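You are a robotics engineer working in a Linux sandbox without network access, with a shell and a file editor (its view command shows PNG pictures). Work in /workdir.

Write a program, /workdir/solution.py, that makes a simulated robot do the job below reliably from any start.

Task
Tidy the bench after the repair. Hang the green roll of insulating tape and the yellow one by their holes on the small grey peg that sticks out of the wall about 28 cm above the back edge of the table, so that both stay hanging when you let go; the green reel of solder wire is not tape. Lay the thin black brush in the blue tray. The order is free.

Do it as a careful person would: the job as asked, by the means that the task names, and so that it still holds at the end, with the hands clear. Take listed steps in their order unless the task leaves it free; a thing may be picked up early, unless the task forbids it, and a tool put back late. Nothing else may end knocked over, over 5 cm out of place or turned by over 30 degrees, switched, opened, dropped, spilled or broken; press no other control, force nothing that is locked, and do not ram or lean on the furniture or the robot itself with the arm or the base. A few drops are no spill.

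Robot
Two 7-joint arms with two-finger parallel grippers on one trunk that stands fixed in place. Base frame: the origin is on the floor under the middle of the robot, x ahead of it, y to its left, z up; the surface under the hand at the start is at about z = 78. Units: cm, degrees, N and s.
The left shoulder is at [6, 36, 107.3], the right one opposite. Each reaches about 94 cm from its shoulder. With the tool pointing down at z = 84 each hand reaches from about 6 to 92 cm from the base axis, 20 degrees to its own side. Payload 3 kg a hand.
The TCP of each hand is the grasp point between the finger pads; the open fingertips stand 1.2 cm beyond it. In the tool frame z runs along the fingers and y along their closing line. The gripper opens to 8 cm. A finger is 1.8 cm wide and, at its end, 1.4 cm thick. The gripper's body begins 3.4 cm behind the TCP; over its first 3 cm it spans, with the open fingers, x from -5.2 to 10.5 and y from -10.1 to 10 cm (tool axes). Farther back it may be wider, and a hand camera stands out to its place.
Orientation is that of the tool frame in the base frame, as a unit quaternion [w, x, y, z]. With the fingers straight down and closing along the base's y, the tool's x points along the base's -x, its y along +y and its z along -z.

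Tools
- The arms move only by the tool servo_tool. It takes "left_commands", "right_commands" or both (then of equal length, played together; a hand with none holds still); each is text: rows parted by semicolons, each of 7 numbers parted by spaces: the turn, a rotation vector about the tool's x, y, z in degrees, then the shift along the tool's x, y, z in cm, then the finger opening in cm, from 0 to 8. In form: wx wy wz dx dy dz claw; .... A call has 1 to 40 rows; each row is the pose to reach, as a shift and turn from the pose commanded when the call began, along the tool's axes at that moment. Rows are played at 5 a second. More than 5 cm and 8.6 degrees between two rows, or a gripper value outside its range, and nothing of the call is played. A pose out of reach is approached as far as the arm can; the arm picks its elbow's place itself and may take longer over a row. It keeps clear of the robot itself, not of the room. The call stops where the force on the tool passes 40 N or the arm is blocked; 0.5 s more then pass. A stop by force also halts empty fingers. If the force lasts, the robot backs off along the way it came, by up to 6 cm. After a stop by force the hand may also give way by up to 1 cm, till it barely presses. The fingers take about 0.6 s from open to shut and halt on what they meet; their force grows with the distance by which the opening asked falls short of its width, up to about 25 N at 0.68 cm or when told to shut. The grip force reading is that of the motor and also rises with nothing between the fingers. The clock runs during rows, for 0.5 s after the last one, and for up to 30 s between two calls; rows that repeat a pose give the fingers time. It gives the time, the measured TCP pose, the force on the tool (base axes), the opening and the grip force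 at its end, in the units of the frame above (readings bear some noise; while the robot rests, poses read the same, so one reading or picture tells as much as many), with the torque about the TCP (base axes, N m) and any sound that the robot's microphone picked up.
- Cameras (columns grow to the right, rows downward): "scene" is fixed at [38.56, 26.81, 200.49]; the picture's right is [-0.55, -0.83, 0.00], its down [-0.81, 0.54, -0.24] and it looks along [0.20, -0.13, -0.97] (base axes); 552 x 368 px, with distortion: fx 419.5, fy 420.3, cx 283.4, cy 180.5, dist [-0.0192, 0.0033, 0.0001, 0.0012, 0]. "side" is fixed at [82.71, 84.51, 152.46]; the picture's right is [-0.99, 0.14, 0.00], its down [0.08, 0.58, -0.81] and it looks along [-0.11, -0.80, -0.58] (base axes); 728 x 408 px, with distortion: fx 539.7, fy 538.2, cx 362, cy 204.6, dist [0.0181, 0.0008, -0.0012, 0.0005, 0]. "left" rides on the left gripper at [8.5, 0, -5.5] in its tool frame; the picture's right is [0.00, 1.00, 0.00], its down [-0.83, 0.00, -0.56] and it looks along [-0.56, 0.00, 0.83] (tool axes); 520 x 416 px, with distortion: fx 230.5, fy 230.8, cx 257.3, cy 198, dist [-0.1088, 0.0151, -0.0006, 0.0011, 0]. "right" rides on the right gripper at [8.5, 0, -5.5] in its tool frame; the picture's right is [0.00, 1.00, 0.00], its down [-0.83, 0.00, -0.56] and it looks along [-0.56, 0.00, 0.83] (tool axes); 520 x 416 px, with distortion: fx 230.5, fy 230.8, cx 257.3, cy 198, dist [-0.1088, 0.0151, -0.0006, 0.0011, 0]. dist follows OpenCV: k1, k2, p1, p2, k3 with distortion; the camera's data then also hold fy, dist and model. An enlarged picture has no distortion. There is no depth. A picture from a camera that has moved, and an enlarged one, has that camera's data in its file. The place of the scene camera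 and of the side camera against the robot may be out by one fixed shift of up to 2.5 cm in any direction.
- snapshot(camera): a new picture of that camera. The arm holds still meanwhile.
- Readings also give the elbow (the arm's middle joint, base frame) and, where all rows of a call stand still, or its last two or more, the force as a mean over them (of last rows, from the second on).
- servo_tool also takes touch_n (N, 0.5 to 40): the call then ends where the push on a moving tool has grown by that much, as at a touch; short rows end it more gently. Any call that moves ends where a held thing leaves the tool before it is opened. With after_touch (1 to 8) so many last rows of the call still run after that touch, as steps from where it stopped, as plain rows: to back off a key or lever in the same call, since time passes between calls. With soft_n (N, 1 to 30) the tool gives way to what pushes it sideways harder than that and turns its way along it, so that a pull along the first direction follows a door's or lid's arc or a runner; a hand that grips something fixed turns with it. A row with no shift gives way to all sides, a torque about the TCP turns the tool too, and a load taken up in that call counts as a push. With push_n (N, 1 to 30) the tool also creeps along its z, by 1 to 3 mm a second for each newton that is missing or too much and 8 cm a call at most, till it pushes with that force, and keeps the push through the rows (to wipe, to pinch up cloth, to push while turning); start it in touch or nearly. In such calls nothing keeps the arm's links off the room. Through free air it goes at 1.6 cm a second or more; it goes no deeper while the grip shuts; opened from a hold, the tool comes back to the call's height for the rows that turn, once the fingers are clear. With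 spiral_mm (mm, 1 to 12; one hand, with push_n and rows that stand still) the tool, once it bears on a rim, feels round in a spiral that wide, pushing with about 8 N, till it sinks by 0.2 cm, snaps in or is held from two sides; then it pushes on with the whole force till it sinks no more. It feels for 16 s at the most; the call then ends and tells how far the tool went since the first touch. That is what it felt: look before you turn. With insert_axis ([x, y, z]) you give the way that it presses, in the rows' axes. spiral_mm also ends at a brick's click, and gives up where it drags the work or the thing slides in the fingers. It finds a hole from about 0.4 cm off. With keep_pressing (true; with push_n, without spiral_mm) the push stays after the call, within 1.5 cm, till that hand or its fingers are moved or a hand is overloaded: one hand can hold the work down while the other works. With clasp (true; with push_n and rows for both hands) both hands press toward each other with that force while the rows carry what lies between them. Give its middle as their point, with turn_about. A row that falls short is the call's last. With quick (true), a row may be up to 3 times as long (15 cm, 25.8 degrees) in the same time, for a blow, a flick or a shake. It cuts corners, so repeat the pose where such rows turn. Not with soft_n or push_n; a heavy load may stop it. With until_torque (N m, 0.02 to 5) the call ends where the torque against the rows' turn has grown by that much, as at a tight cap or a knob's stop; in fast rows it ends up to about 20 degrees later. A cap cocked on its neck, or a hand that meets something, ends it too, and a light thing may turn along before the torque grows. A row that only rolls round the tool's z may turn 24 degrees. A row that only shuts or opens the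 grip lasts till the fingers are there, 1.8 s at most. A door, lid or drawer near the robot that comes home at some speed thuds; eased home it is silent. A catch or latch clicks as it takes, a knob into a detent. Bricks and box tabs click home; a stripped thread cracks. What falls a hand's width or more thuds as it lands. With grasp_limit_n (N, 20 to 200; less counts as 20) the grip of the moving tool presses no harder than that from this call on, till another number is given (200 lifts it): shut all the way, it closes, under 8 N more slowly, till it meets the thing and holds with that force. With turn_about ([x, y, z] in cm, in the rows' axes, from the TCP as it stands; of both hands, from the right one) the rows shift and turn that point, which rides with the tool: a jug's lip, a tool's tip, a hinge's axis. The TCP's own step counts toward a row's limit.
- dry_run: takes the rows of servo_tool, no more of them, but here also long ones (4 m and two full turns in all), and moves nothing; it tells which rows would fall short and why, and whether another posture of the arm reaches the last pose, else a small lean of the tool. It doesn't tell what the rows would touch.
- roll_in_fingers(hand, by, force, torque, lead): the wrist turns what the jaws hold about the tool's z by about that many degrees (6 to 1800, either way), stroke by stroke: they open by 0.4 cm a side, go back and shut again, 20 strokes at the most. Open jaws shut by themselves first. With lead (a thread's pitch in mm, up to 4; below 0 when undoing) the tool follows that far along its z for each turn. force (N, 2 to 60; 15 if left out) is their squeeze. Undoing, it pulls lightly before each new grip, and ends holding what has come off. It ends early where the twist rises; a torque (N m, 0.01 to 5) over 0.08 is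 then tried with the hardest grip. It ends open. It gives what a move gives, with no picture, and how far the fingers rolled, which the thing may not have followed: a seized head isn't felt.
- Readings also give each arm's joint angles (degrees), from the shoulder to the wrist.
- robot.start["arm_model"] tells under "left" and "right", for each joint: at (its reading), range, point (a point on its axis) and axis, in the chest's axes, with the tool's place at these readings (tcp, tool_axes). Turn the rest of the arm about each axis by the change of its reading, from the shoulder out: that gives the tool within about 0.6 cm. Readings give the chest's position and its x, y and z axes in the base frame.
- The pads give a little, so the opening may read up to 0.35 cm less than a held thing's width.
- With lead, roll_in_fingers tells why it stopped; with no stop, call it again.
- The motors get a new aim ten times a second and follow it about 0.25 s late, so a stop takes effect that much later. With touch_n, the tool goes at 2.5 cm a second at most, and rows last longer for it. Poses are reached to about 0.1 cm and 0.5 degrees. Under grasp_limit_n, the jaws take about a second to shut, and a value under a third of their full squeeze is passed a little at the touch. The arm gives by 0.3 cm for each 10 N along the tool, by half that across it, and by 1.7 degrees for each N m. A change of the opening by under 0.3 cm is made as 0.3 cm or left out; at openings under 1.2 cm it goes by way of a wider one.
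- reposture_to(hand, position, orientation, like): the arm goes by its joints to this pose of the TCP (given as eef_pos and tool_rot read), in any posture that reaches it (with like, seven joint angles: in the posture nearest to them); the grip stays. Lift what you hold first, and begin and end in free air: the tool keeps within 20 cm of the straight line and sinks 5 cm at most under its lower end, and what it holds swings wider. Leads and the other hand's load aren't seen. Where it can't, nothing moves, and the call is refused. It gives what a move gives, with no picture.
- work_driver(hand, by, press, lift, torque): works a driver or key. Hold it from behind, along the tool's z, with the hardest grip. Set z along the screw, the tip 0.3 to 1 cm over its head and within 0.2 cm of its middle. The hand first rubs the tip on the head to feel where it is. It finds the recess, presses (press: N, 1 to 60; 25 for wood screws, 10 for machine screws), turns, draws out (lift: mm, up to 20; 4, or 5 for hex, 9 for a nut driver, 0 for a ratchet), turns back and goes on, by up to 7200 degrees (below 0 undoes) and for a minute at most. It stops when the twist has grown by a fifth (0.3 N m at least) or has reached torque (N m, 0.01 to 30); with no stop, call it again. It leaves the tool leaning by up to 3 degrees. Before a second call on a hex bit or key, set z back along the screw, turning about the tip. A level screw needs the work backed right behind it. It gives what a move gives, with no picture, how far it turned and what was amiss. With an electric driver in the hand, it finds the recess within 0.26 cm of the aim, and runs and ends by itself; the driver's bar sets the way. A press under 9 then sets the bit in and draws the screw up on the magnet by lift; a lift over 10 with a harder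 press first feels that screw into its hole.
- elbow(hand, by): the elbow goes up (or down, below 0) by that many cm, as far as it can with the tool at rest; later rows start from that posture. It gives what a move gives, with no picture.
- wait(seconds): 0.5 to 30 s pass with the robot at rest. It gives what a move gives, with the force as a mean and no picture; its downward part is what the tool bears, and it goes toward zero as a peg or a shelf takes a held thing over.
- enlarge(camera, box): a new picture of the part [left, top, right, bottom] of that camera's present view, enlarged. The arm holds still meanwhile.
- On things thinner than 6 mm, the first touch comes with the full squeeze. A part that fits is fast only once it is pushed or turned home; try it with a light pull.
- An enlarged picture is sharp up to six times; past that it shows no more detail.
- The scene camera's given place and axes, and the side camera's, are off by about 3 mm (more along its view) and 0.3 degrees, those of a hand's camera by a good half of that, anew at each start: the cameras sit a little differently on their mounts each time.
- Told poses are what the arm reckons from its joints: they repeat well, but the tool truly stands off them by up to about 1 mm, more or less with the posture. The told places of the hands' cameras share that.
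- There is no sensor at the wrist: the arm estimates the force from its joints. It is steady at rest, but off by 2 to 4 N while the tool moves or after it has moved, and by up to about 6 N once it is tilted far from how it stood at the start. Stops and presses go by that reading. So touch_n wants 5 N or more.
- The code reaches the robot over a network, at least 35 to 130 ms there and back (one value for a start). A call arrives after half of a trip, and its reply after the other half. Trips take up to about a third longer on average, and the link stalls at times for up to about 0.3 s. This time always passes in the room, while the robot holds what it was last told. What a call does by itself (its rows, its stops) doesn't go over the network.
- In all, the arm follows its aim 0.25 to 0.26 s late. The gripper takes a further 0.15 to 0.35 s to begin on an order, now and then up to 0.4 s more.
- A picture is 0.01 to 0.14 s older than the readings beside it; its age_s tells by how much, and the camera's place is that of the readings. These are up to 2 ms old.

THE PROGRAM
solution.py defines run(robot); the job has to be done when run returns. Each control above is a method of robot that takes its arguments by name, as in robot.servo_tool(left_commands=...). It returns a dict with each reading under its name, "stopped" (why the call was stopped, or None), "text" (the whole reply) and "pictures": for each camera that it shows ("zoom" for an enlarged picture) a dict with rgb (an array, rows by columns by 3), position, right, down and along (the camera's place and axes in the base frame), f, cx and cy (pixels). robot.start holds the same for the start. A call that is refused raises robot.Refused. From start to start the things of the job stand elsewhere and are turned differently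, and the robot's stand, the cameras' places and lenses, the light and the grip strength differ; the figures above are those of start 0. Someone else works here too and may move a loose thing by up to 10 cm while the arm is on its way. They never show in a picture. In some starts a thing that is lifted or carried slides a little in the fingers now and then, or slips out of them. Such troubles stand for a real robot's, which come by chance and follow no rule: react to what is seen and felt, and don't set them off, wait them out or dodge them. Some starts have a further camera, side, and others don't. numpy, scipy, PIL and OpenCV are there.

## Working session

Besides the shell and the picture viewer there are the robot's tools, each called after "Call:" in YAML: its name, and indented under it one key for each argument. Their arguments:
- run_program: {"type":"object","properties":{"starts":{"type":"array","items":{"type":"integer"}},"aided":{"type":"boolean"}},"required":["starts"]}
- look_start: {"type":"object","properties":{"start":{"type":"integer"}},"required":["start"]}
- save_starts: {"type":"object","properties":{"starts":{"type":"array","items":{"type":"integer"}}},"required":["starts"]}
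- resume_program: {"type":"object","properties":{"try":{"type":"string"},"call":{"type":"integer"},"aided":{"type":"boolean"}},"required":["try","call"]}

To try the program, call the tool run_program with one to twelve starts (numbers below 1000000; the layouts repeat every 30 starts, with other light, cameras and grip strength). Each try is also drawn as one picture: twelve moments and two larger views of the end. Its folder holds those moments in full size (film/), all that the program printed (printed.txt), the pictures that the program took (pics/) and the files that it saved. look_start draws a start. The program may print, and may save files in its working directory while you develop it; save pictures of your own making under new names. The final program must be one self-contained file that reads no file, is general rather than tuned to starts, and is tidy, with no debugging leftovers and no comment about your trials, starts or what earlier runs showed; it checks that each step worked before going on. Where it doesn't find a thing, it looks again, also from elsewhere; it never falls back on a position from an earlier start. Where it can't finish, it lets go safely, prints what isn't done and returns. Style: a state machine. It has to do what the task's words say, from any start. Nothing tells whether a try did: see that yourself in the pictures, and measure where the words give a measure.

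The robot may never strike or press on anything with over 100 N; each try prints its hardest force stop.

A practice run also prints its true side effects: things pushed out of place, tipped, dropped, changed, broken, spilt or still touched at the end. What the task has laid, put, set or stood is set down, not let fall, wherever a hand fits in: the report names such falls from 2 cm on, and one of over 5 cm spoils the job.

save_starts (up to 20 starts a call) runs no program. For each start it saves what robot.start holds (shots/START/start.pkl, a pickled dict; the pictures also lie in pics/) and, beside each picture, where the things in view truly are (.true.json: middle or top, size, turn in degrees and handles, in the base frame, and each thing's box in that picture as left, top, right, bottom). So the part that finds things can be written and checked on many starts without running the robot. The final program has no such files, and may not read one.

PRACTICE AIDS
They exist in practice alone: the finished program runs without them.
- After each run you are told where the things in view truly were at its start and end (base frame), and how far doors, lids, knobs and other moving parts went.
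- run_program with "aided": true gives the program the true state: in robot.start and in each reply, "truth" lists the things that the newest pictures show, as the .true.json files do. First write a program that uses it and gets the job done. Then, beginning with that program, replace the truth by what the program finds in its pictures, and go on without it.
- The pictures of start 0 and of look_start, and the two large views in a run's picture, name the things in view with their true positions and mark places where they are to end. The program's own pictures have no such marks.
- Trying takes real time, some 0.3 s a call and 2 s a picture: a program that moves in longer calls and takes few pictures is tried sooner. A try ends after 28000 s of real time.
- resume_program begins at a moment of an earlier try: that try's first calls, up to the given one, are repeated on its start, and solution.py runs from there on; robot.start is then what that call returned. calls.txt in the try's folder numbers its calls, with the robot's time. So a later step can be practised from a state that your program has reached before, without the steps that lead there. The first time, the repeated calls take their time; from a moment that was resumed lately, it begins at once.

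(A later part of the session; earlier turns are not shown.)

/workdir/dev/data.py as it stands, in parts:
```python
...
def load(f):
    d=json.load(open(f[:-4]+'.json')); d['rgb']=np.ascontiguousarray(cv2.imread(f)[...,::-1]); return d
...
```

View /workdir/dev/ends030.png

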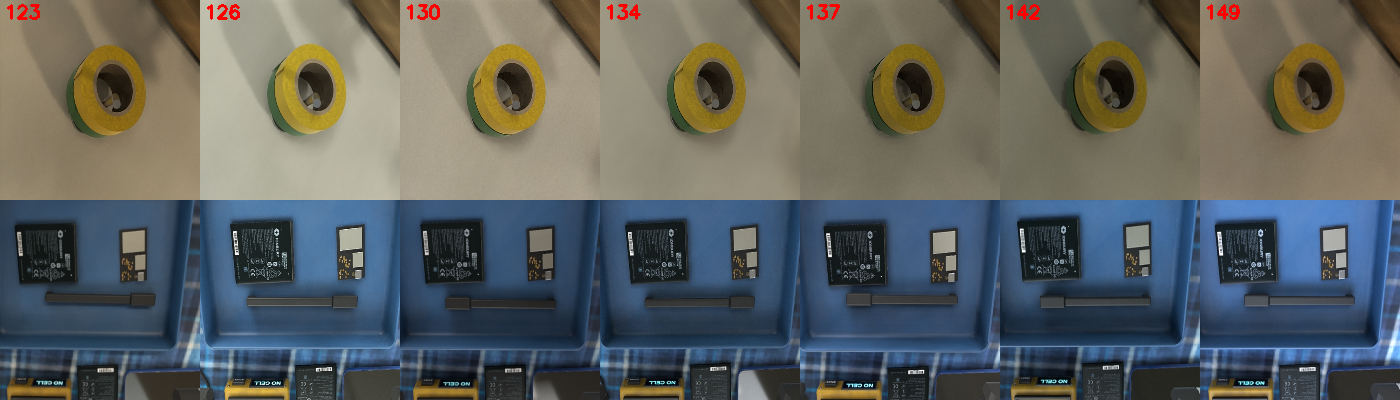

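Call:
run_program:
  starts: [150,152,154,155,157,158,161,163,165,168,173,175]
  aided: false

```text
start 150: the program ran to its end; ended at 175 s after 143 calls; force stops 0; side effects: none; picture: runs/031_start150/film.png
truly, at the start (base frame, cm): insulating tape middle [74.5, 26.5, 78.9], turned -90.0 degrees; tape peg top [101.0, 35.0, 106.5], turned -90.0 degrees; insulating tape middle [66.5, 26.0, 78.9], turned -90.0 degrees; anti-static brush middle [36.5, 3.8, 78.7], turned -157.0 degrees; parts tray top [32.0, -27.0, 78.3], turned 0.0 degrees; yellow and red screwdriver middle [58.8, 0.7, 80.8], turned -75.0 degrees; remote exit key middle [61.5, -2.2, 79.7], slid to -0.0 (shut 0.0, open 0.1); remote play key middle [64.2, -1.8, 79.7], slid to -0.0 (shut 0.0, open 0.1); remote right arrow key middle [62.8, -1.4, 79.7], slid to -0.0 (shut 0.0, open 0.1); remote ok key middle [62.6, -0.4, 79.7], slid to -0.0 (shut 0.0, open 0.1); remote down arrow key middle [61.6, -0.5, 79.7], slid to -0.0 (shut 0.0, open 0.1); remote up arrow key middle [63.7, -0.3, 79.7], slid to -0.0 (shut 0.0, open 0.1); remote channel down key middle [58.5, -2.2, 79.7], slid to -0.0 (shut 0.0, open 0.1); remote left arrow key middle [62.5, 0.7, 79.7], slid to -0.0 (shut 0.0, open 0.1); remote text key middle [57.3, -2.4, 79.7], slid to -0.0 (shut 0.0, open 0.1); remote back key middle [61.1, 1.3, 79.7], slid to -0.0 (shut 0.0, open 0.1)
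truly, at the end (base frame, cm): insulating tape middle [102.4, 35.0, 104.7], turned 83.0 degrees; tape peg top [101.0, 35.0, 106.5], turned -90.0 degrees; insulating tape middle [100.2, 35.0, 104.9], turned 8.0 degrees; anti-static brush middle [37.0, -25.8, 79.1], turned -90.0 degrees; parts tray top [32.0, -27.0, 78.3], turned 0.0 degrees; heating plate dial middle [48.6, 37.3, 81.1], turned to 0.0 degrees (shut 0.0, open 270.0); heating plate middle [56.0, 43.5, 81.5], turned -90.0 degrees; soldering iron middle [62.4, -48.5, 82.1], turned 90.0 degrees; charger start key middle [47.3, -36.3, 79.7], slid to -0.0 (shut 0.0, open 0.2); cell tester slider middle [52.3, 29.4, 80.7], slid to -0.0 (shut 0.0, open 0.4); battery charger middle [53.5, -33.5, 79.9], turned -90.0 degrees; soldering iron lead middle [58.8, -42.6, 78.8]; cell tester middle [50.5, 26.5, 79.4], turned -90.0 degrees; soldering iron stand middle [60.9, -48.5, 80.8], turned 90.0 degrees; triple-a cell middle [57.8, 26.5, 78.9], turned -90.0 degrees; spare phone battery middle [50.0, -24.4, 78.2], turned -88.0 degrees
truly, parts that move: remote exit key slides from 0 (shut) to 1 (open) mm: -0 at the start, -0 to -0 on the way, -0 at the end; remote play key slides from 0 (shut) to 1 (open) mm: -0 at the start, -0 to -0 on the way, -0 at the end; remote right arrow key slides from 0 (shut) to 1 (open) mm: -0 at the start, -0 to -0 on the way, -0 at the end; remote ok key slides from 0 (shut) to 1 (open) mm: -0 at the start, -0 to -0 on the way, -0 at the end; remote down arrow key slides from 0 (shut) to 1 (open) mm: -0 at the start, -0 to -0 on the way, -0 at the end; remote up arrow key slides from 0 (shut) to 1 (open) mm: -0 at the start, -0 to -0 on the way, -0 at the end; remote channel down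 key slides from 0 (shut) to 1 (open) mm: -0 at the start, -0 to -0 on the way, -0 at the end; remote left arrow key slides from 0 (shut) to 1 (open) mm: -0 at the start, -0 to -0 on the way, -0 at the end

start 152: the program ran to its end; ended at 182 s after 143 calls; force stops 0; side effects: none; picture: runs/031_start152/film.png
truly, at the start (base frame, cm): insulating tape middle [74.5, 21.5, 78.9], turned -90.0 degrees; tape peg top [101.0, 30.0, 106.5], turned -90.0 degrees; insulating tape middle [66.5, 21.0, 78.9], turned -90.0 degrees; anti-static brush middle [30.3, -11.9, 78.7], turned -13.0 degrees; parts tray top [32.0, -32.0, 78.3], turned 0.0 degrees; heating plate dial middle [48.6, 32.3, 81.1], turned to 0.0 degrees (shut 0.0, open 270.0); heating plate middle [56.0, 38.5, 81.5], turned -90.0 degrees; cell tester slider middle [52.3, 24.3, 80.7], slid to -0.0 (shut 0.0, open 0.4); cell tester middle [50.5, 21.5, 79.4], turned -90.0 degrees; triple-a cell middle [57.8, 21.5, 78.9], turned -90.0 degrees; remote number zero key middle [52.5, -6.4, 79.7], slid to -0.0 (shut 0.0, open 0.1); remote last key middle [52.7, -8.0, 79.7], slid to -0.0 (shut 0.0, open 0.1); remote list key middle [52.3, -4.8, 79.7], slid to -0.0 (shut 0.0, open 0.1); triple-a cell middle [59.5, 21.5, 78.9], turned -90.0 degrees; yellow and red screwdriver middle [58.8, -4.3, 80.8], turned -75.0 degrees; remote number seven key middle [53.4, -4.7, 79.7], slid to -0.0 (shut 0.0, open 0.1)
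truly, at the end (base frame, cm): insulating tape middle [102.1, 30.0, 104.7], turned -8.0 degrees; tape peg top [101.0, 30.0, 106.5], turned -90.0 degrees; insulating tape middle [100.0, 30.0, 104.9], turned 74.0 degrees; anti-static brush middle [37.2, -30.6, 79.1], turned -90.0 degrees; parts tray top [32.0, -32.0, 78.3], turned 0.0 degrees; heating plate middle [56.0, 38.5, 81.5], turned -90.0 degrees; heating plate dial middle [48.6, 32.3, 81.1], turned to 0.0 degrees (shut 0.0, open 270.0); charger start key middle [47.3, -41.3, 79.7], slid to -0.0 (shut 0.0, open 0.2); battery charger middle [53.5, -38.5, 79.9], turned -90.0 degrees; soldering iron middle [62.4, -53.5, 82.1], turned 90.0 degrees; soldering iron lead middle [58.8, -47.6, 78.8]; cell tester slider middle [52.3, 24.3, 80.7], slid to -0.0 (shut 0.0, open 0.4); ultrasonic bath lid middle [57.6, 70.0, 90.1], turned to -0.0 degrees (shut 0.0, open 105.0); spare phone battery middle [50.0, -29.4, 78.2], turned -88.0 degrees; green circuit board middle [49.5, 55.5, 78.1], turned -10.0 degrees; spare phone battery middle [32.0, -37.0, 78.6], turned 2.0 degrees
truly, parts that move: heating plate dial turns from 0 (shut) to 270 (open) degrees: 0 at the start, 0 to 0 on the way, 0 at the end; cell tester slider slides from 0 (shut) to 4 (open) mm: -0 at the start, -0 to -0 on the way, -0 at the end; remote number zero key slides from 0 (shut) to 1 (open) mm: -0 at the start, -0 to -0 on the way, -0 at the end; remote last key slides from 0 (shut) to 1 (open) mm: -0 at the start, -0 to -0 on the way, -0 at the end; remote list key slides from 0 (shut) to 1 (open) mm: -0 at the start, -0 to -0 on the way, -0 at the end; remote number seven key slides from 0 (shut) to 1 (open) mm: -0 at the start, -0 to -0 on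 the way, -0 at the end; charger start key slides from 0 (shut) to 2 (open) mm: -0 at the start, -0 to -0 on the way, -0 at the end; spray bottle trigger turns from 0 (shut) to 20 (open) degrees: -0 at the start, -0 to -0 on the way, -0 at the end

start 154: the program ran to its end; ended at 171 s after 143 calls; force stops 0; side effects: none; picture: runs/031_start154/film.png
truly, at the start (base frame, cm): insulating tape middle [74.5, 26.5, 78.9], turned -90.0 degrees; tape peg top [101.0, 35.0, 106.5], turned -90.0 degrees; insulating tape middle [66.5, 26.0, 78.9], turned -90.0 degrees; anti-static brush middle [21.1, 12.3, 78.7], turned 83.0 degrees; parts tray top [32.0, -27.0, 78.3], turned 0.0 degrees; heating plate dial middle [48.6, 37.3, 81.1], turned to 0.0 degrees (shut 0.0, open 270.0); heating plate middle [56.0, 43.5, 81.5], turned -90.0 degrees; cell tester slider middle [52.3, 29.4, 80.7], slid to -0.0 (shut 0.0, open 0.4); cell tester middle [50.5, 26.5, 79.4], turned -90.0 degrees; triple-a cell middle [57.8, 26.5, 78.9], turned -90.0 degrees; yellow and red screwdriver middle [58.8, 0.7, 80.8], turned -75.0 degrees; remote last key middle [52.7, -3.0, 79.7], slid to -0.0 (shut 0.0, open 0.1); remote number nine key middle [53.8, -2.8, 79.7], slid to -0.0 (shut 0.0, open 0.1); triple-a cell middle [59.5, 26.5, 78.9], turned -90.0 degrees; remote number six key middle [54.9, -2.7, 79.7], slid to -0.0 (shut 0.0, open 0.1); remote number three key middle [56.0, -2.6, 79.7], slid to -0.0 (shut 0.0, open 0.1)
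truly, at the end (base frame, cm): insulating tape middle [102.2, 35.0, 104.7], turned 83.0 degrees; tape peg top [101.0, 35.0, 106.5], turned -90.0 degrees; insulating tape middle [100.0, 35.0, 104.9], turned 79.0 degrees; anti-static brush middle [37.3, -24.6, 79.1], turned 90.0 degrees; parts tray top [32.0, -27.0, 78.3], turned 0.0 degrees; heating plate dial middle [48.6, 37.3, 81.1], turned to 0.0 degrees (shut 0.0, open 270.0); heating plate middle [56.0, 43.5, 81.5], turned -90.0 degrees; soldering iron middle [62.4, -48.5, 82.1], turned 90.0 degrees; charger start key middle [47.3, -36.3, 79.7], slid to -0.0 (shut 0.0, open 0.2); cell tester slider middle [52.3, 29.4, 80.7], slid to -0.0 (shut 0.0, open 0.4); battery charger middle [53.5, -33.5, 79.9], turned -90.0 degrees; soldering iron lead middle [58.8, -42.6, 78.8]; cell tester middle [50.5, 26.5, 79.4], turned -90.0 degrees; soldering iron stand middle [60.9, -48.5, 80.8], turned 90.0 degrees; triple-a cell middle [57.8, 26.5, 78.9], turned -90.0 degrees; spare phone battery middle [50.0, -24.4, 78.2], turned -88.0 degrees
truly, parts that move: heating plate dial turns from 0 (shut) to 270 (open) degrees: 0 at the start, 0 to 0 on the way, 0 at the end; cell tester slider slides from 0 (shut) to 4 (open) mm: -0 at the start, -0 to -0 on the way, -0 at the end; remote last key slides from 0 (shut) to 1 (open) mm: -0 at the start, -0 to -0 on the way, -0 at the end; remote number nine key slides from 0 (shut) to 1 (open) mm: -0 at the start, -0 to -0 on the way, -0 at the end; remote number six key slides from 0 (shut) to 1 (open) mm: -0 at the start, -0 to -0 on the way, -0 at the end; remote number three key slides from 0 (shut) to 1 (open) mm: -0 at the start, -0 to -0 on the way, -0 at the end; charger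 start key slides from 0 (shut) to 2 (open) mm: -0 at the start, -0 to -0 on the way, -0 at the end; spray bottle trigger turns from 0 (shut) to 20 (open) degrees: -0 at the start, -0 to -0 on the way, -0 at the end

start 155: the program ran to its end; ended at 220 s after 177 calls; force stops 0; side effects: none; picture: runs/031_start155/film.png
truly, at the start (base frame, cm): insulating tape middle [74.5, 26.5, 78.9], turned -90.0 degrees; tape peg top [101.0, 35.0, 106.5], turned -90.0 degrees; insulating tape middle [66.5, 26.0, 78.9], turned -90.0 degrees; anti-static brush middle [28.7, -1.6, 78.7], turned -100.0 degrees; parts tray top [32.0, -27.0, 78.3], turned 0.0 degrees; heating plate middle [56.0, 43.5, 81.5], turned -90.0 degrees; heating plate dial middle [48.6, 37.3, 81.1], turned to 0.0 degrees (shut 0.0, open 270.0); cell tester slider middle [52.3, 29.4, 80.7], slid to -0.0 (shut 0.0, open 0.4); cell tester middle [50.5, 26.5, 79.4], turned -90.0 degrees; triple-a cell middle [57.8, 26.5, 78.9], turned -90.0 degrees; triple-a cell middle [59.5, 26.5, 78.9], turned -90.0 degrees; remote last key middle [52.7, -3.0, 79.7], slid to -0.0 (shut 0.0, open 0.1); remote number zero key middle [52.5, -1.4, 79.7], slid to -0.0 (shut 0.0, open 0.1); triple-a cell middle [61.2, 26.5, 78.9], turned -90.0 degrees; remote number nine key middle [53.8, -2.8, 79.7], slid to -0.0 (shut 0.0, open 0.1); remote number eight key middle [53.6, -1.2, 79.7], slid to -0.0 (shut 0.0, open 0.1)
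truly, at the end (base frame, cm): insulating tape middle [102.5, 35.0, 104.7], turned 76.0 degrees; tape peg top [101.0, 35.0, 106.5], turned -90.0 degrees; insulating tape middle [100.4, 35.0, 104.8], turned -23.0 degrees; anti-static brush middle [37.5, -25.7, 79.1], turned -90.0 degrees; parts tray top [32.0, -27.0, 78.3], turned 0.0 degrees; heating plate dial middle [48.6, 37.3, 81.1], turned to 0.0 degrees (shut 0.0, open 270.0); heating plate middle [56.0, 43.5, 81.5], turned -90.0 degrees; soldering iron middle [62.4, -48.5, 82.1], turned 90.0 degrees; charger start key middle [47.3, -36.3, 79.7], slid to -0.0 (shut 0.0, open 0.2); cell tester slider middle [52.3, 29.4, 80.7], slid to -0.0 (shut 0.0, open 0.4); battery charger middle [53.5, -33.5, 79.9], turned -90.0 degrees; soldering iron lead middle [58.8, -42.6, 78.8]; cell tester middle [50.5, 26.5, 79.4], turned -90.0 degrees; soldering iron stand middle [60.9, -48.5, 80.8], turned 90.0 degrees; triple-a cell middle [57.8, 26.5, 78.9], turned -90.0 degrees; spare phone battery middle [50.0, -24.4, 78.2], turned -88.0 degrees
truly, parts that move: heating plate dial turns from 0 (shut) to 270 (open) degrees: 0 at the start, 0 to 0 on the way, 0 at the end; cell tester slider slides from 0 (shut) to 4 (open) mm: -0 at the start, -0 to -0 on the way, -0 at the end; remote last key slides from 0 (shut) to 1 (open) mm: -0 at the start, -0 to -0 on the way, -0 at the end; remote number zero key slides from 0 (shut) to 1 (open) mm: -0 at the start, -0 to -0 on the way, -0 at the end; remote number nine key slides from 0 (shut) to 1 (open) mm: -0 at the start, -0 to -0 on the way, -0 at the end; remote number eight key slides from 0 (shut) to 1 (open) mm: -0 at the start, -0 to -0 on the way, -0 at the end; charger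 start key slides from 0 (shut) to 2 (open) mm: -0 at the start, -0 to -0 on the way, -0 at the end; spray bottle trigger turns from 0 (shut) to 20 (open) degrees: -0 at the start, -0 to -0 on the way, -0 at the end
Setback with the brush: it is not seen to lie where it did.

start 157: the program ran to its end; ended at 252 s after 212 calls; force stops 0; side effects: none; picture: runs/031_start157/film.png
truly, at the start (base frame, cm): insulating tape middle [74.6, 17.4, 78.9], turned -82.0 degrees; tape peg top [101.0, 25.0, 106.5], turned -90.0 degrees; insulating tape middle [66.5, 16.0, 78.9], turned -90.0 degrees; anti-static brush middle [26.4, 12.1, 78.7], turned -178.0 degrees; parts tray top [32.0, -37.0, 78.3], turned 0.0 degrees; yellow and red screwdriver middle [58.8, -9.3, 80.8], turned -75.0 degrees; remote number three key middle [56.0, -12.6, 79.7], slid to -0.0 (shut 0.0, open 0.1); remote channel down key middle [58.5, -12.3, 79.7], slid to -0.0 (shut 0.0, open 0.1); remote number six key middle [54.9, -12.7, 79.7], slid to -0.0 (shut 0.0, open 0.1); remote number two key middle [55.9, -11.0, 79.7], slid to -0.0 (shut 0.0, open 0.1); remote number nine key middle [53.8, -12.8, 79.7], slid to -0.0 (shut 0.0, open 0.1); remote number five key middle [54.7, -11.1, 79.7], slid to -0.0 (shut 0.0, open 0.1); remote number eight key middle [53.6, -11.2, 79.7], slid to -0.0 (shut 0.0, open 0.1); remote exit key middle [61.5, -12.2, 79.7], slid to -0.0 (shut 0.0, open 0.1); remote last key middle [52.7, -13.0, 79.7], slid to -0.0 (shut 0.0, open 0.1); remote number one key middle [55.7, -9.4, 79.7], slid to -0.0 (shut 0.0, open 0.1)
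truly, at the end (base frame, cm): insulating tape middle [102.3, 25.0, 104.7], turned 10.0 degrees; tape peg top [101.0, 25.0, 106.5], turned -90.0 degrees; insulating tape middle [100.1, 25.0, 104.9], turned -12.0 degrees; anti-static brush middle [37.5, -36.5, 79.1], turned 90.0 degrees; parts tray top [32.0, -37.0, 78.3], turned 0.0 degrees; ultrasonic bath lid middle [57.6, 65.0, 90.1], turned to -0.0 degrees (shut 0.0, open 105.0); heating plate middle [56.0, 33.5, 81.5], turned -90.0 degrees; charger start key middle [47.3, -46.3, 79.7], slid to -0.0 (shut 0.0, open 0.2); battery charger middle [53.5, -43.5, 79.9], turned -90.0 degrees; heating plate dial middle [48.6, 27.3, 81.1], turned to 0.0 degrees (shut 0.0, open 270.0); spare phone battery middle [50.0, -34.4, 78.2], turned -88.0 degrees; green circuit board middle [49.5, 50.5, 78.1], turned -10.0 degrees; soldering iron middle [62.4, -58.5, 82.1], turned 90.0 degrees; polishing sponge middle [33.0, 45.0, 78.9]; soldering iron lead middle [58.8, -52.6, 78.8]; spare phone battery middle [32.0, -42.0, 78.6], turned 2.0 degrees
truly, parts that move: remote number three key slides from 0 (shut) to 1 (open) mm: -0 at the start, -0 to -0 on the way, -0 at the end; remote channel down key slides from 0 (shut) to 1 (open) mm: -0 at the start, -0 to -0 on the way, -0 at the end; remote number six key slides from 0 (shut) to 1 (open) mm: -0 at the start, -0 to -0 on the way, -0 at the end; remote number two key slides from 0 (shut) to 1 (open) mm: -0 at the start, -0 to -0 on the way, -0 at the end; remote number nine key slides from 0 (shut) to 1 (open) mm: -0 at the start, -0 to -0 on the way, -0 at the end; remote number five key slides from 0 (shut) to 1 (open) mm: -0 at the start, -0 to -0 on the way, -0 at the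 end; remote number eight key slides from 0 (shut) to 1 (open) mm: -0 at the start, -0 to -0 on the way, -0 at the end; remote exit key slides from 0 (shut) to 1 (open) mm: -0 at the start, -0 to -0 on the way, -0 at the end
Setback with the yellow roll: it is not seen to lie where it did.
Setback with the yellow roll: stopped in row 4 (left hand): the held thing left the tool.
Setback with the yellow roll: stopped in row 4 (left hand): the held thing left the tool.

start 158: the program ran to its end; ended at 184 s after 143 calls; force stops 0; side effects: none; picture: runs/031_start158/film.png
truly, at the start (base frame, cm): insulating tape middle [74.5, 16.5, 78.9], turned -90.0 degrees; tape peg top [101.0, 25.0, 106.5], turned -90.0 degrees; insulating tape middle [66.5, 16.0, 78.9], turned -90.0 degrees; anti-static brush middle [28.6, 0.9, 78.7], turned 140.0 degrees; parts tray top [32.0, -37.0, 78.3], turned 0.0 degrees; heating plate middle [56.0, 33.5, 81.5], turned -90.0 degrees; heating plate dial middle [48.6, 27.3, 81.1], turned to 0.0 degrees (shut 0.0, open 270.0); cell tester slider middle [52.3, 19.3, 80.7], slid to -0.0 (shut 0.0, open 0.4); triple-a cell middle [57.8, 16.5, 78.9], turned -90.0 degrees; cell tester middle [50.5, 16.5, 79.4], turned -90.0 degrees; triple-a cell middle [59.5, 16.5, 78.9], turned -90.0 degrees; triple-a cell middle [61.2, 16.5, 78.9], turned -90.0 degrees; cell dish middle [59.5, 16.5, 78.7], turned -90.0 degrees; yellow and red screwdriver middle [58.8, -9.3, 80.8], turned -75.0 degrees; remote last key middle [52.7, -13.0, 79.7], slid to -0.0 (shut 0.0, open 0.1); remote number zero key middle [52.5, -11.4, 79.7], slid to -0.0 (shut 0.0, open 0.1)
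truly, at the end (base frame, cm): insulating tape middle [102.3, 25.0, 104.7], turned -1.0 degrees; tape peg top [101.0, 25.0, 106.5], turned -90.0 degrees; insulating tape middle [100.1, 25.0, 104.9], turned -42.0 degrees; anti-static brush middle [37.2, -34.6, 79.1], turned 90.0 degrees; parts tray top [32.0, -37.0, 78.3], turned 0.0 degrees; ultrasonic bath lid middle [57.6, 65.0, 90.1], turned to -0.0 degrees (shut 0.0, open 105.0); heating plate middle [56.0, 33.5, 81.5], turned -90.0 degrees; charger start key middle [47.3, -46.3, 79.7], slid to -0.0 (shut 0.0, open 0.2); battery charger middle [53.5, -43.5, 79.9], turned -90.0 degrees; heating plate dial middle [48.6, 27.3, 81.1], turned to 0.0 degrees (shut 0.0, open 270.0); spare phone battery middle [50.0, -34.4, 78.2], turned -88.0 degrees; green circuit board middle [49.5, 50.5, 78.1], turned -10.0 degrees; soldering iron middle [62.4, -58.5, 82.1], turned 90.0 degrees; polishing sponge middle [33.0, 45.0, 78.9]; soldering iron lead middle [58.8, -52.6, 78.8]; spare phone battery middle [32.0, -42.0, 78.6], turned 2.0 degrees
truly, parts that move: heating plate dial turns from 0 (shut) to 270 (open) degrees: 0 at the start, 0 to 0 on the way, 0 at the end; cell tester slider slides from 0 (shut) to 4 (open) mm: -0 at the start, -0 to -0 on the way, -0 at the end; remote last key slides from 0 (shut) to 1 (open) mm: -0 at the start, -0 to -0 on the way, -0 at the end; remote number zero key slides from 0 (shut) to 1 (open) mm: -0 at the start, -0 to -0 on the way, -0 at the end; charger start key slides from 0 (shut) to 2 (open) mm: -0 at the start, -0 to -0 on the way, -0 at the end; spray bottle trigger turns from 0 (shut) to 20 (open) degrees: -0 at the start, -0 to -0 on the way, -0 at the end; press crank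 turns from 0 (shut) to 1440 (open) degrees: 0 at the start, 0 to 0 on the way, 0 at the end; press platen slides from 0 (shut) to 24 (open) mm: 0 at the start, 0 to 0 on the way, 0 at the end

start 161: the program ran to its end; ended at 192 s after 144 calls; force stops 0; side effects: none; picture: runs/031_start161/film.png
truly, at the start (base frame, cm): insulating tape middle [74.3, 18.3, 78.9], turned -173.0 degrees; tape peg top [101.0, 25.0, 106.5], turned -90.0 degrees; insulating tape middle [66.5, 16.0, 78.9], turned -90.0 degrees; anti-static brush middle [36.2, -1.9, 78.7], turned 107.0 degrees; parts tray top [32.0, -37.0, 78.3], turned 0.0 degrees; yellow and red screwdriver middle [58.8, -9.3, 80.8], turned -75.0 degrees; remote list key middle [52.3, -9.8, 79.7], slid to -0.0 (shut 0.0, open 0.1); remote number seven key middle [53.4, -9.7, 79.7], slid to -0.0 (shut 0.0, open 0.1); remote number zero key middle [52.5, -11.4, 79.7], slid to -0.0 (shut 0.0, open 0.1); remote number eight key middle [53.6, -11.2, 79.7], slid to -0.0 (shut 0.0, open 0.1); remote last key middle [52.7, -13.0, 79.7], slid to -0.0 (shut 0.0, open 0.1); remote number nine key middle [53.8, -12.8, 79.7], slid to -0.0 (shut 0.0, open 0.1); remote number six key middle [54.9, -12.7, 79.7], slid to -0.0 (shut 0.0, open 0.1); heating plate dial middle [48.6, 27.3, 81.1], turned to 0.0 degrees (shut 0.0, open 270.0); remote back key middle [61.1, -8.7, 79.7], slid to -0.0 (shut 0.0, open 0.1); cell tester slider middle [52.3, 19.3, 80.7], slid to -0.0 (shut 0.0, open 0.4)
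truly, at the end (base frame, cm): insulating tape middle [102.4, 25.0, 104.7], turned -89.0 degrees; tape peg top [101.0, 25.0, 106.5], turned -90.0 degrees; insulating tape middle [100.1, 25.0, 104.9], turned 83.0 degrees; anti-static brush middle [37.1, -34.6, 79.1], turned 90.0 degrees; parts tray top [32.0, -37.0, 78.3], turned 0.0 degrees; ultrasonic bath lid middle [57.6, 65.0, 90.1], turned to -0.0 degrees (shut 0.0, open 105.0); heating plate middle [56.0, 33.5, 81.5], turned -90.0 degrees; charger start key middle [47.3, -46.3, 79.7], slid to -0.0 (shut 0.0, open 0.2); battery charger middle [53.5, -43.5, 79.9], turned -90.0 degrees; heating plate dial middle [48.6, 27.3, 81.1], turned to 0.0 degrees (shut 0.0, open 270.0); spare phone battery middle [50.0, -34.4, 78.2], turned -88.0 degrees; green circuit board middle [49.5, 50.5, 78.1], turned -10.0 degrees; soldering iron middle [62.4, -58.5, 82.1], turned 90.0 degrees; soldering iron lead middle [58.8, -52.6, 78.8]; polishing sponge middle [33.0, 45.0, 78.9]; spare phone battery middle [32.0, -42.0, 78.6], turned 2.0 degrees
truly, parts that move: remote list key slides from 0 (shut) to 1 (open) mm: -0 at the start, -0 to -0 on the way, -0 at the end; remote number seven key slides from 0 (shut) to 1 (open) mm: -0 at the start, -0 to -0 on the way, -0 at the end; remote number zero key slides from 0 (shut) to 1 (open) mm: -0 at the start, -0 to -0 on the way, -0 at the end; remote number eight key slides from 0 (shut) to 1 (open) mm: -0 at the start, -0 to -0 on the way, -0 at the end; remote last key slides from 0 (shut) to 1 (open) mm: -0 at the start, -0 to -0 on the way, -0 at the end; remote number nine key slides from 0 (shut) to 1 (open) mm: -0 at the start, -0 to -0 on the way, -0 at the end; remote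 number six key slides from 0 (shut) to 1 (open) mm: -0 at the start, -0 to -0 on the way, -0 at the end; heating plate dial turns from 0 (shut) to 270 (open) degrees: 0 at the start, 0 to 0 on the way, 0 at the end

start 163: the program ran to its end; ended at 179 s after 143 calls; force stops 0; side effects: none; picture: runs/031_start163/film.png
truly, at the start (base frame, cm): insulating tape middle [74.9, 18.2, 78.9], turned 10.0 degrees; tape peg top [101.0, 25.0, 106.5], turned -90.0 degrees; insulating tape middle [66.5, 16.0, 78.9], turned -90.0 degrees; anti-static brush middle [28.1, -6.2, 78.7], turned -68.0 degrees; parts tray top [32.0, -37.0, 78.3], turned 0.0 degrees; heating plate middle [56.0, 33.5, 81.5], turned -90.0 degrees; glue spreader middle [56.8, -26.1, 78.6], turned -88.0 degrees; heating plate dial middle [48.6, 27.3, 81.1], turned to 0.0 degrees (shut 0.0, open 270.0); yellow and red screwdriver middle [58.8, -9.3, 80.8], turned -75.0 degrees; remote channel down key middle [58.5, -12.3, 79.7], slid to -0.0 (shut 0.0, open 0.1); brown leather phone sleeve middle [66.6, -24.5, 78.2], turned -102.0 degrees; remote text key middle [57.2, -12.4, 79.7], slid to -0.0 (shut 0.0, open 0.1); remote exit key middle [61.5, -12.2, 79.7], slid to -0.0 (shut 0.0, open 0.1); remote number three key middle [56.0, -12.6, 79.7], slid to -0.0 (shut 0.0, open 0.1); remote number six key middle [54.9, -12.7, 79.7], slid to -0.0 (shut 0.0, open 0.1); remote number nine key middle [53.8, -12.8, 79.7], slid to -0.0 (shut 0.0, open 0.1)
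truly, at the end (base frame, cm): insulating tape middle [102.0, 25.0, 104.7], turned 97.0 degrees; tape peg top [101.0, 25.0, 106.5], turned -90.0 degrees; insulating tape middle [99.8, 25.0, 104.9], turned 75.0 degrees; anti-static brush middle [37.0, -35.9, 79.1], turned -90.0 degrees; parts tray top [32.0, -37.0, 78.3], turned 0.0 degrees; ultrasonic bath lid middle [57.6, 65.0, 90.1], turned to -0.0 degrees (shut 0.0, open 105.0); heating plate middle [56.0, 33.5, 81.5], turned -90.0 degrees; charger start key middle [47.3, -46.3, 79.7], slid to -0.0 (shut 0.0, open 0.2); battery charger middle [53.5, -43.5, 79.9], turned -90.0 degrees; heating plate dial middle [48.6, 27.3, 81.1], turned to 0.0 degrees (shut 0.0, open 270.0); spare phone battery middle [50.0, -34.4, 78.2], turned -88.0 degrees; green circuit board middle [49.5, 50.5, 78.1], turned -10.0 degrees; soldering iron middle [62.4, -58.5, 82.1], turned 90.0 degrees; polishing sponge middle [33.0, 45.0, 78.9]; soldering iron lead middle [58.8, -52.6, 78.8]; spare phone battery middle [32.0, -42.0, 78.6], turned 2.0 degrees
truly, parts that move: heating plate dial turns from 0 (shut) to 270 (open) degrees: 0 at the start, 0 to 0 on the way, 0 at the end; remote channel down key slides from 0 (shut) to 1 (open) mm: -0 at the start, -0 to -0 on the way, -0 at the end; remote text key slides from 0 (shut) to 1 (open) mm: -0 at the start, -0 to -0 on the way, -0 at the end; remote exit key slides from 0 (shut) to 1 (open) mm: -0 at the start, -0 to -0 on the way, -0 at the end; remote number three key slides from 0 (shut) to 1 (open) mm: -0 at the start, -0 to -0 on the way, -0 at the end; remote number six key slides from 0 (shut) to 1 (open) mm: -0 at the start, -0 to -0 on the way, -0 at the end; remote number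 nine key slides from 0 (shut) to 1 (open) mm: -0 at the start, -0 to -0 on the way, -0 at the end; charger start key slides from 0 (shut) to 2 (open) mm: -0 at the start, -0 to -0 on the way, -0 at the end

start 165: the program ran to its end; ended at 204 s after 163 calls; force stops 0; side effects: none; picture: runs/031_start165/film.png
truly, at the start (base frame, cm): insulating tape middle [74.5, 16.5, 78.9], turned -90.0 degrees; tape peg top [101.0, 25.0, 106.5], turned -90.0 degrees; insulating tape middle [66.5, 16.0, 78.9], turned -90.0 degrees; anti-static brush middle [33.0, -11.6, 78.7], turned 31.0 degrees; parts tray top [32.0, -37.0, 78.3], turned 0.0 degrees; heating plate middle [56.0, 33.5, 81.5], turned -90.0 degrees; heating plate dial middle [48.6, 27.3, 81.1], turned to 0.0 degrees (shut 0.0, open 270.0); cell tester slider middle [52.3, 19.3, 80.7], slid to -0.0 (shut 0.0, open 0.4); cell tester middle [50.5, 16.5, 79.4], turned -90.0 degrees; triple-a cell middle [57.8, 16.5, 78.9], turned -90.0 degrees; triple-a cell middle [59.5, 16.5, 78.9], turned -90.0 degrees; yellow and red screwdriver middle [58.8, -9.3, 80.8], turned -75.0 degrees; remote last key middle [52.7, -13.0, 79.7], slid to -0.0 (shut 0.0, open 0.1); remote number nine key middle [53.8, -12.8, 79.7], slid to -0.0 (shut 0.0, open 0.1); triple-a cell middle [61.2, 16.5, 78.9], turned -90.0 degrees; remote number zero key middle [52.5, -11.4, 79.7], slid to -0.0 (shut 0.0, open 0.1)
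truly, at the end (base frame, cm): insulating tape middle [102.3, 25.0, 104.7], turned -83.0 degrees; tape peg top [101.0, 25.0, 106.5], turned -90.0 degrees; insulating tape middle [100.1, 25.0, 104.9], turned 77.0 degrees; anti-static brush middle [37.2, -35.3, 79.1], turned 90.0 degrees; parts tray top [32.0, -37.0, 78.3], turned 0.0 degrees; ultrasonic bath lid middle [57.6, 65.0, 90.1], turned to -0.0 degrees (shut 0.0, open 105.0); heating plate middle [56.0, 33.5, 81.5], turned -90.0 degrees; charger start key middle [47.3, -46.3, 79.7], slid to -0.0 (shut 0.0, open 0.2); battery charger middle [53.5, -43.5, 79.9], turned -90.0 degrees; spare phone battery middle [50.0, -34.4, 78.2], turned -88.0 degrees; green circuit board middle [49.5, 50.5, 78.1], turned -10.0 degrees; soldering iron middle [62.4, -58.5, 82.1], turned 90.0 degrees; polishing sponge middle [33.0, 45.0, 78.9]; soldering iron lead middle [58.8, -52.6, 78.8]; spare phone battery middle [32.0, -42.0, 78.6], turned 2.0 degrees; parts tray middle [32.0, -37.0, 80.0], turned 0.0 degrees
truly, parts that move: heating plate dial turns from 0 (shut) to 270 (open) degrees: 0 at the start, 0 to 0 on the way, 0 at the end; cell tester slider slides from 0 (shut) to 4 (open) mm: -0 at the start, -0 to -0 on the way, -0 at the end; remote last key slides from 0 (shut) to 1 (open) mm: -0 at the start, -0 to -0 on the way, -0 at the end; remote number nine key slides from 0 (shut) to 1 (open) mm: -0 at the start, -0 to -0 on the way, -0 at the end; remote number zero key slides from 0 (shut) to 1 (open) mm: -0 at the start, -0 to -0 on the way, -0 at the end; charger start key slides from 0 (shut) to 2 (open) mm: -0 at the start, -0 to -0 on the way, -0 at the end; spray bottle trigger turns from 0 (shut) to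 20 (open) degrees: -0 at the start, -0 to -0 on the way, -0 at the end; press crank turns from 0 (shut) to 1440 (open) degrees: 0 at the start, 0 to 0 on the way, 0 at the end
Setback with the yellow roll: it is not seen to lie where it did.

start 168: the program ran to its end; ended at 177 s after 143 calls; force stops 0; side effects: none; picture: runs/031_start168/film.png
truly, at the start (base frame, cm): insulating tape middle [74.8, 19.2, 78.9], turned 168.0 degrees; tape peg top [101.0, 25.0, 106.5], turned -90.0 degrees; insulating tape middle [66.5, 16.0, 78.9], turned -90.0 degrees; anti-static brush middle [33.6, 1.0, 78.7], turned 117.0 degrees; parts tray top [32.0, -37.0, 78.3], turned 0.0 degrees; heating plate middle [56.0, 33.5, 81.5], turned -90.0 degrees; heating plate dial middle [48.6, 27.3, 81.1], turned to 0.0 degrees (shut 0.0, open 270.0); cell tester slider middle [52.3, 19.3, 80.7], slid to -0.0 (shut 0.0, open 0.4); cell tester middle [50.5, 16.5, 79.4], turned -90.0 degrees; triple-a cell middle [57.8, 16.5, 78.9], turned -90.0 degrees; triple-a cell middle [59.5, 16.5, 78.9], turned -90.0 degrees; ultrasonic bath lid middle [57.6, 65.0, 90.1], turned to -0.0 degrees (shut 0.0, open 105.0); green circuit board middle [49.5, 50.5, 78.1], turned -10.0 degrees; polishing sponge middle [33.0, 45.0, 78.9]; cell dish middle [59.5, 16.5, 78.7], turned -90.0 degrees; triple-a cell middle [61.2, 16.5, 78.9], turned -90.0 degrees
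truly, at the end (base frame, cm): insulating tape middle [102.4, 25.0, 104.7], turned -88.0 degrees; tape peg top [101.0, 25.0, 106.5], turned -90.0 degrees; insulating tape middle [100.2, 25.0, 104.9], turned 79.0 degrees; anti-static brush middle [37.2, -36.3, 79.1], turned 90.0 degrees; parts tray top [32.0, -37.0, 78.3], turned 0.0 degrees; ultrasonic bath lid middle [57.6, 65.0, 90.1], turned to -0.0 degrees (shut 0.0, open 105.0); heating plate middle [56.0, 33.5, 81.5], turned -90.0 degrees; charger start key middle [47.3, -46.3, 79.7], slid to -0.0 (shut 0.0, open 0.2); battery charger middle [53.5, -43.5, 79.9], turned -90.0 degrees; spare phone battery middle [50.0, -34.4, 78.2], turned -88.0 degrees; green circuit board middle [49.5, 50.5, 78.1], turned -10.0 degrees; soldering iron middle [62.4, -58.5, 82.1], turned 90.0 degrees; polishing sponge middle [33.0, 45.0, 78.9]; soldering iron lead middle [58.8, -52.6, 78.8]; spare phone battery middle [32.0, -42.0, 78.6], turned 2.0 degrees; parts tray middle [32.0, -37.0, 80.0], turned 0.0 degrees
truly, parts that move: heating plate dial turns from 0 (shut) to 270 (open) degrees: 0 at the start, 0 to 0 on the way, 0 at the end; cell tester slider slides from 0 (shut) to 4 (open) mm: -0 at the start, -0 to -0 on the way, -0 at the end; ultrasonic bath lid turns from 0 (shut) to 105 (open) degrees: -0 at the start, -0 to -0 on the way, -0 at the end; charger start key slides from 0 (shut) to 2 (open) mm: -0 at the start, -0 to -0 on the way, -0 at the end; spray bottle trigger turns from 0 (shut) to 20 (open) degrees: -0 at the start, -0 to -0 on the way, -0 at the end; press crank turns from 0 (shut) to 1440 (open) degrees: 0 at the start, 0 to 0 on the way, 0 at the end; press platen slides from 0 (shut) to 24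 (open) mm: 0 at the start, 0 to 0 on the way, 0 at the end; label printer key slides from 0 (shut) to 2 (open) mm: -0 at the start, -0 to -0 on the way, -0 at the end

start 173: the program ran to its end; ended at 215 s after 163 calls; force stops 0; side effects: none; picture: runs/031_start173/film.png
truly, at the start (base frame, cm): insulating tape middle [74.5, 11.5, 78.9], turned -90.0 degrees; tape peg top [101.0, 20.0, 106.5], turned -90.0 degrees; insulating tape middle [66.5, 11.0, 78.9], turned -90.0 degrees; anti-static brush middle [40.7, -14.4, 78.7], turned 165.0 degrees; parts tray top [32.0, -42.0, 78.3], turned 0.0 degrees; heating plate middle [56.0, 28.5, 81.5], turned -90.0 degrees; heating plate dial middle [48.6, 22.3, 81.1], turned to 0.0 degrees (shut 0.0, open 270.0); cell tester slider middle [52.3, 14.3, 80.7], slid to -0.0 (shut 0.0, open 0.4); cell tester middle [50.5, 11.5, 79.4], turned -90.0 degrees; triple-a cell middle [57.8, 11.5, 78.9], turned -90.0 degrees; triple-a cell middle [59.5, 11.5, 78.9], turned -90.0 degrees; triple-a cell middle [61.2, 11.5, 78.9], turned -90.0 degrees; cell dish middle [59.5, 11.5, 78.7], turned -90.0 degrees; spray bottle trigger middle [92.5, 35.6, 100.5], turned to -0.0 degrees (shut 0.0, open 20.0); press crank middle [81.5, 44.9, 90.2], turned to 0.0 degrees (shut 0.0, open 1440.0); green circuit board middle [49.5, 45.5, 78.1], turned -10.0 degrees
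truly, at the end (base frame, cm): insulating tape middle [101.8, 20.0, 104.7], turned 87.0 degrees; tape peg top [101.0, 20.0, 106.5], turned -90.0 degrees; insulating tape middle [99.7, 19.9, 104.9], turned 84.0 degrees; anti-static brush middle [37.0, -40.9, 79.1], turned -90.0 degrees; parts tray top [32.0, -42.0, 78.3], turned 0.0 degrees; ultrasonic bath lid middle [57.6, 60.0, 90.1], turned to -0.0 degrees (shut 0.0, open 105.0); battery charger middle [53.5, -48.5, 79.9], turned -90.0 degrees; heating plate middle [56.0, 28.5, 81.5], turned -90.0 degrees; charger start key middle [47.3, -51.3, 79.7], slid to -0.0 (shut 0.0, open 0.2); spare phone battery middle [50.0, -39.4, 78.2], turned -88.0 degrees; green circuit board middle [49.5, 45.5, 78.1], turned -10.0 degrees; glue spreader middle [56.8, -31.1, 78.6], turned -88.0 degrees; heating plate dial middle [48.6, 22.3, 81.1], turned to 0.0 degrees (shut 0.0, open 270.0); ultrasonic bath middle [58.0, 60.0, 83.8], turned -90.0 degrees; mobile phone middle [49.7, -27.6, 78.4], turned 2.0 degrees; polishing sponge middle [33.0, 40.0, 78.9]
truly, parts that move: heating plate dial turns from 0 (shut) to 270 (open) degrees: 0 at the start, 0 to 0 on the way, 0 at the end; cell tester slider slides from 0 (shut) to 4 (open) mm: -0 at the start, -0 to -0 on the way, -0 at the end; spray bottle trigger turns from 0 (shut) to 20 (open) degrees: -0 at the start, -0 to -0 on the way, -0 at the end; press crank turns from 0 (shut) to 1440 (open) degrees: 0 at the start, 0 to 0 on the way, 0 at the end; charger start key slides from 0 (shut) to 2 (open) mm: -0 at the start, -0 to -0 on the way, -0 at the end; ultrasonic bath lid turns from 0 (shut) to 105 (open) degrees: -0 at the start, -0 to -0 on the way, -0 at the end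; press platen slides from 0 (shut) to 24 (open) mm: 0 at the start, 0 to 0 on the way, 0 at the end; label printer key slides from 0 (shut) to 2 (open) mm: -0 at the start, -0 to -0 on the way, -0 at the end
Setback with the green roll: it is not seen to lie where it did.

start 175: the program ran to its end; ended at 174 s after 143 calls; force stops 0; side effects: none; picture: runs/031_start175/film.png
truly, at the start (base frame, cm): insulating tape middle [74.7, 24.9, 78.9], turned -90.0 degrees; tape peg top [101.0, 35.0, 106.5], turned -90.0 degrees; insulating tape middle [66.5, 26.0, 78.9], turned -90.0 degrees; anti-static brush middle [34.4, 1.6, 78.7], turned -152.0 degrees; parts tray top [32.0, -27.0, 78.3], turned 0.0 degrees; glue spreader middle [56.8, -16.1, 78.6], turned -88.0 degrees; mobile phone middle [49.7, -12.6, 78.4], turned 2.0 degrees; yellow and red screwdriver middle [58.8, 0.7, 80.8], turned -75.0 degrees; remote last key middle [52.7, -3.0, 79.7], slid to -0.0 (shut 0.0, open 0.1); remote number nine key middle [53.8, -2.8, 79.7], slid to -0.0 (shut 0.0, open 0.1); remote number six key middle [54.9, -2.7, 79.7], slid to -0.0 (shut 0.0, open 0.1); remote number three key middle [56.0, -2.6, 79.7], slid to -0.0 (shut 0.0, open 0.1); remote number zero key middle [52.5, -1.4, 79.7], slid to -0.0 (shut 0.0, open 0.1); remote number eight key middle [53.6, -1.2, 79.7], slid to -0.0 (shut 0.0, open 0.1); remote number five key middle [54.7, -1.1, 79.7], slid to -0.0 (shut 0.0, open 0.1); remote channel down key middle [58.5, -2.2, 79.7], slid to -0.0 (shut 0.0, open 0.1)
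truly, at the end (base frame, cm): insulating tape middle [102.4, 35.0, 104.7], turned -83.0 degrees; tape peg top [101.0, 35.0, 106.5], turned -90.0 degrees; insulating tape middle [100.2, 35.0, 104.9], turned 4.0 degrees; anti-static brush middle [37.4, -25.9, 79.1], turned -90.0 degrees; parts tray top [32.0, -27.0, 78.3], turned 0.0 degrees; heating plate middle [56.0, 43.5, 81.5], turned -90.0 degrees; soldering iron middle [62.4, -48.5, 82.1], turned 90.0 degrees; charger start key middle [47.3, -36.3, 79.7], slid to -0.0 (shut 0.0, open 0.2); cell tester slider middle [52.3, 29.4, 80.7], slid to -0.0 (shut 0.0, open 0.4); battery charger middle [53.5, -33.5, 79.9], turned -90.0 degrees; soldering iron lead middle [58.8, -42.6, 78.8]; cell tester middle [50.5, 26.5, 79.4], turned -90.0 degrees; soldering iron stand middle [60.9, -48.5, 80.8], turned 90.0 degrees; triple-a cell middle [57.8, 26.5, 78.9], turned -90.0 degrees; spare phone battery middle [50.0, -24.4, 78.2], turned -88.0 degrees; triple-a cell middle [59.5, 26.5, 78.9], turned -90.0 degrees
truly, parts that move: remote last key slides from 0 (shut) to 1 (open) mm: -0 at the start, -0 to -0 on the way, -0 at the end; remote number nine key slides from 0 (shut) to 1 (open) mm: -0 at the start, -0 to -0 on the way, -0 at the end; remote number six key slides from 0 (shut) to 1 (open) mm: -0 at the start, -0 to -0 on the way, -0 at the end; remote number three key slides from 0 (shut) to 1 (open) mm: -0 at the start, -0 to -0 on the way, -0 at the end; remote number zero key slides from 0 (shut) to 1 (open) mm: -0 at the start, -0 to -0 on the way, -0 at the end; remote number eight key slides from 0 (shut) to 1 (open) mm: -0 at the start, -0 to -0 on the way, -0 at the end; remote number five key slides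 from 0 (shut) to 1 (open) mm: -0 at the start, -0 to -0 on the way, -0 at the end; remote channel down key slides from 0 (shut) to 1 (open) mm: -0 at the start, -0 to -0 on the way, -0 at the end
```

```bash
cd /workdir; python3 - <<'E'
import glob,cv2,numpy as np,json
cols=[]
for s in (150,152,154,155,157,158,161,163,165,168,173,175):
    z=sorted(glob.glob(f'runs/031_start{s}/pics/*zoom*.png'))
    pos=lambda p: json.load(open(p[:-4]+'.json'))['position']
    left=[p for p in z if pos(p)[2]>100 and pos(p)[0]>70]
    im=np.vstack([cv2.resize(cv2.imread(p),(200,200)) for p in (left[-1],z[-1])])
    cv2.putText(im,str(s),(4,18),0,0.6,(0,0,255),2); cols.append(im)
cv2.imwrite('dev/ends031.png',np.vstack([np.hstack(cols[:6]),np.hstack(cols[6:])]))
E
sed -n 66,125p runs/031_start157/calls.txt | awk '{printf "%s:%s:%s  ",$1,$2,substr($4,1,4)}'; echo; cmp solution.py runs/031_start175/solution.py && echo same; grep -n "^import\|^from" solution.py; grep -c "" solution.py; tail -4 solution.py
```

```text
66:70.2:snap  67:71.2:serv  68:71.3:snap  69:74.5:dry_  70:75.7:serv  71:76.9:serv  72:76.9:snap  73:82.2:serv  74:82.3:snap  75:83.9:serv  76:85.3:serv  77:86.5:serv  78:86.5:snap  79:87.6:serv  80:87.6:snap  81:88.8:serv  82:88.9:snap  83:90.2:serv  84:90.2:snap  85:91.2:serv  86:91.3:snap  87:92.5:serv  88:92.6:snap  89:95.7:dry_  90:98.5:serv  91:99.6:serv  92:99.7:snap  93:105.0:serv  94:105.0:snap  95:106.8:serv  96:108.3:serv  97:109.0:serv  98:110.2:serv  99:111.2:serv  100:112.5:serv  101:115.3:serv  102:115.4:snap  103:116.5:serv  104:116.5:snap  105:117.8:serv  106:117.8:snap  107:119.1:serv  108:119.2:snap  109:120.2:serv  110:120.2:snap  111:121.3:serv  112:121.4:snap  113:124.5:dry_  114:126.2:serv  115:127.4:serv  116:127.4:snap  117:132.7:serv  118:132.7:snap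  119:134.6:serv  120:135.9:serv  121:136.6:serv  122:138.0:serv  123:139.0:serv  124:140.4:serv  125:144.0:serv  
same
8:import itertools
9:from dataclasses import dataclass
10:from enum import Enum, auto
11:from functools import cached_property
12:from typing import NamedTuple
14:import cv2
15:import numpy as np
16:from scipy import ndimage
17:from scipy.spatial import cKDTree
18:from scipy.spatial.transform import Rotation
1523


def run(robot):
    Job(robot).run()
```

View /workdir/dev/ends031.png

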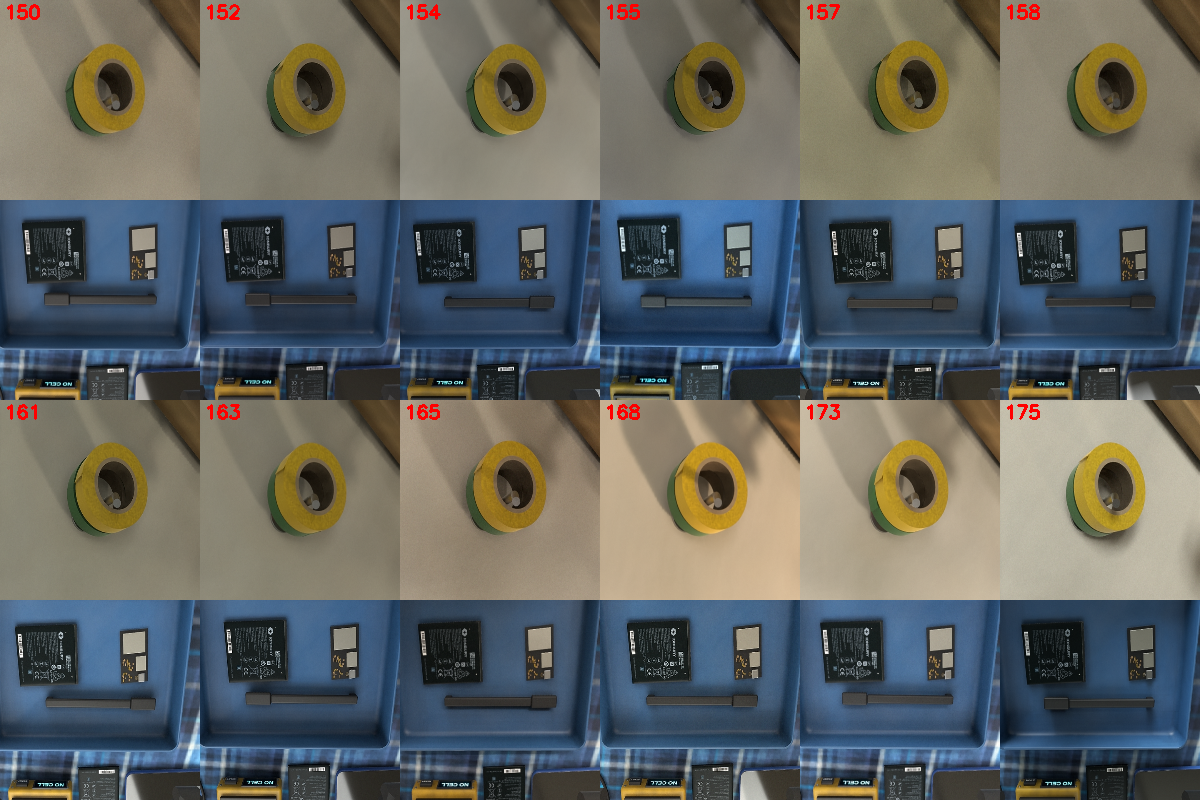

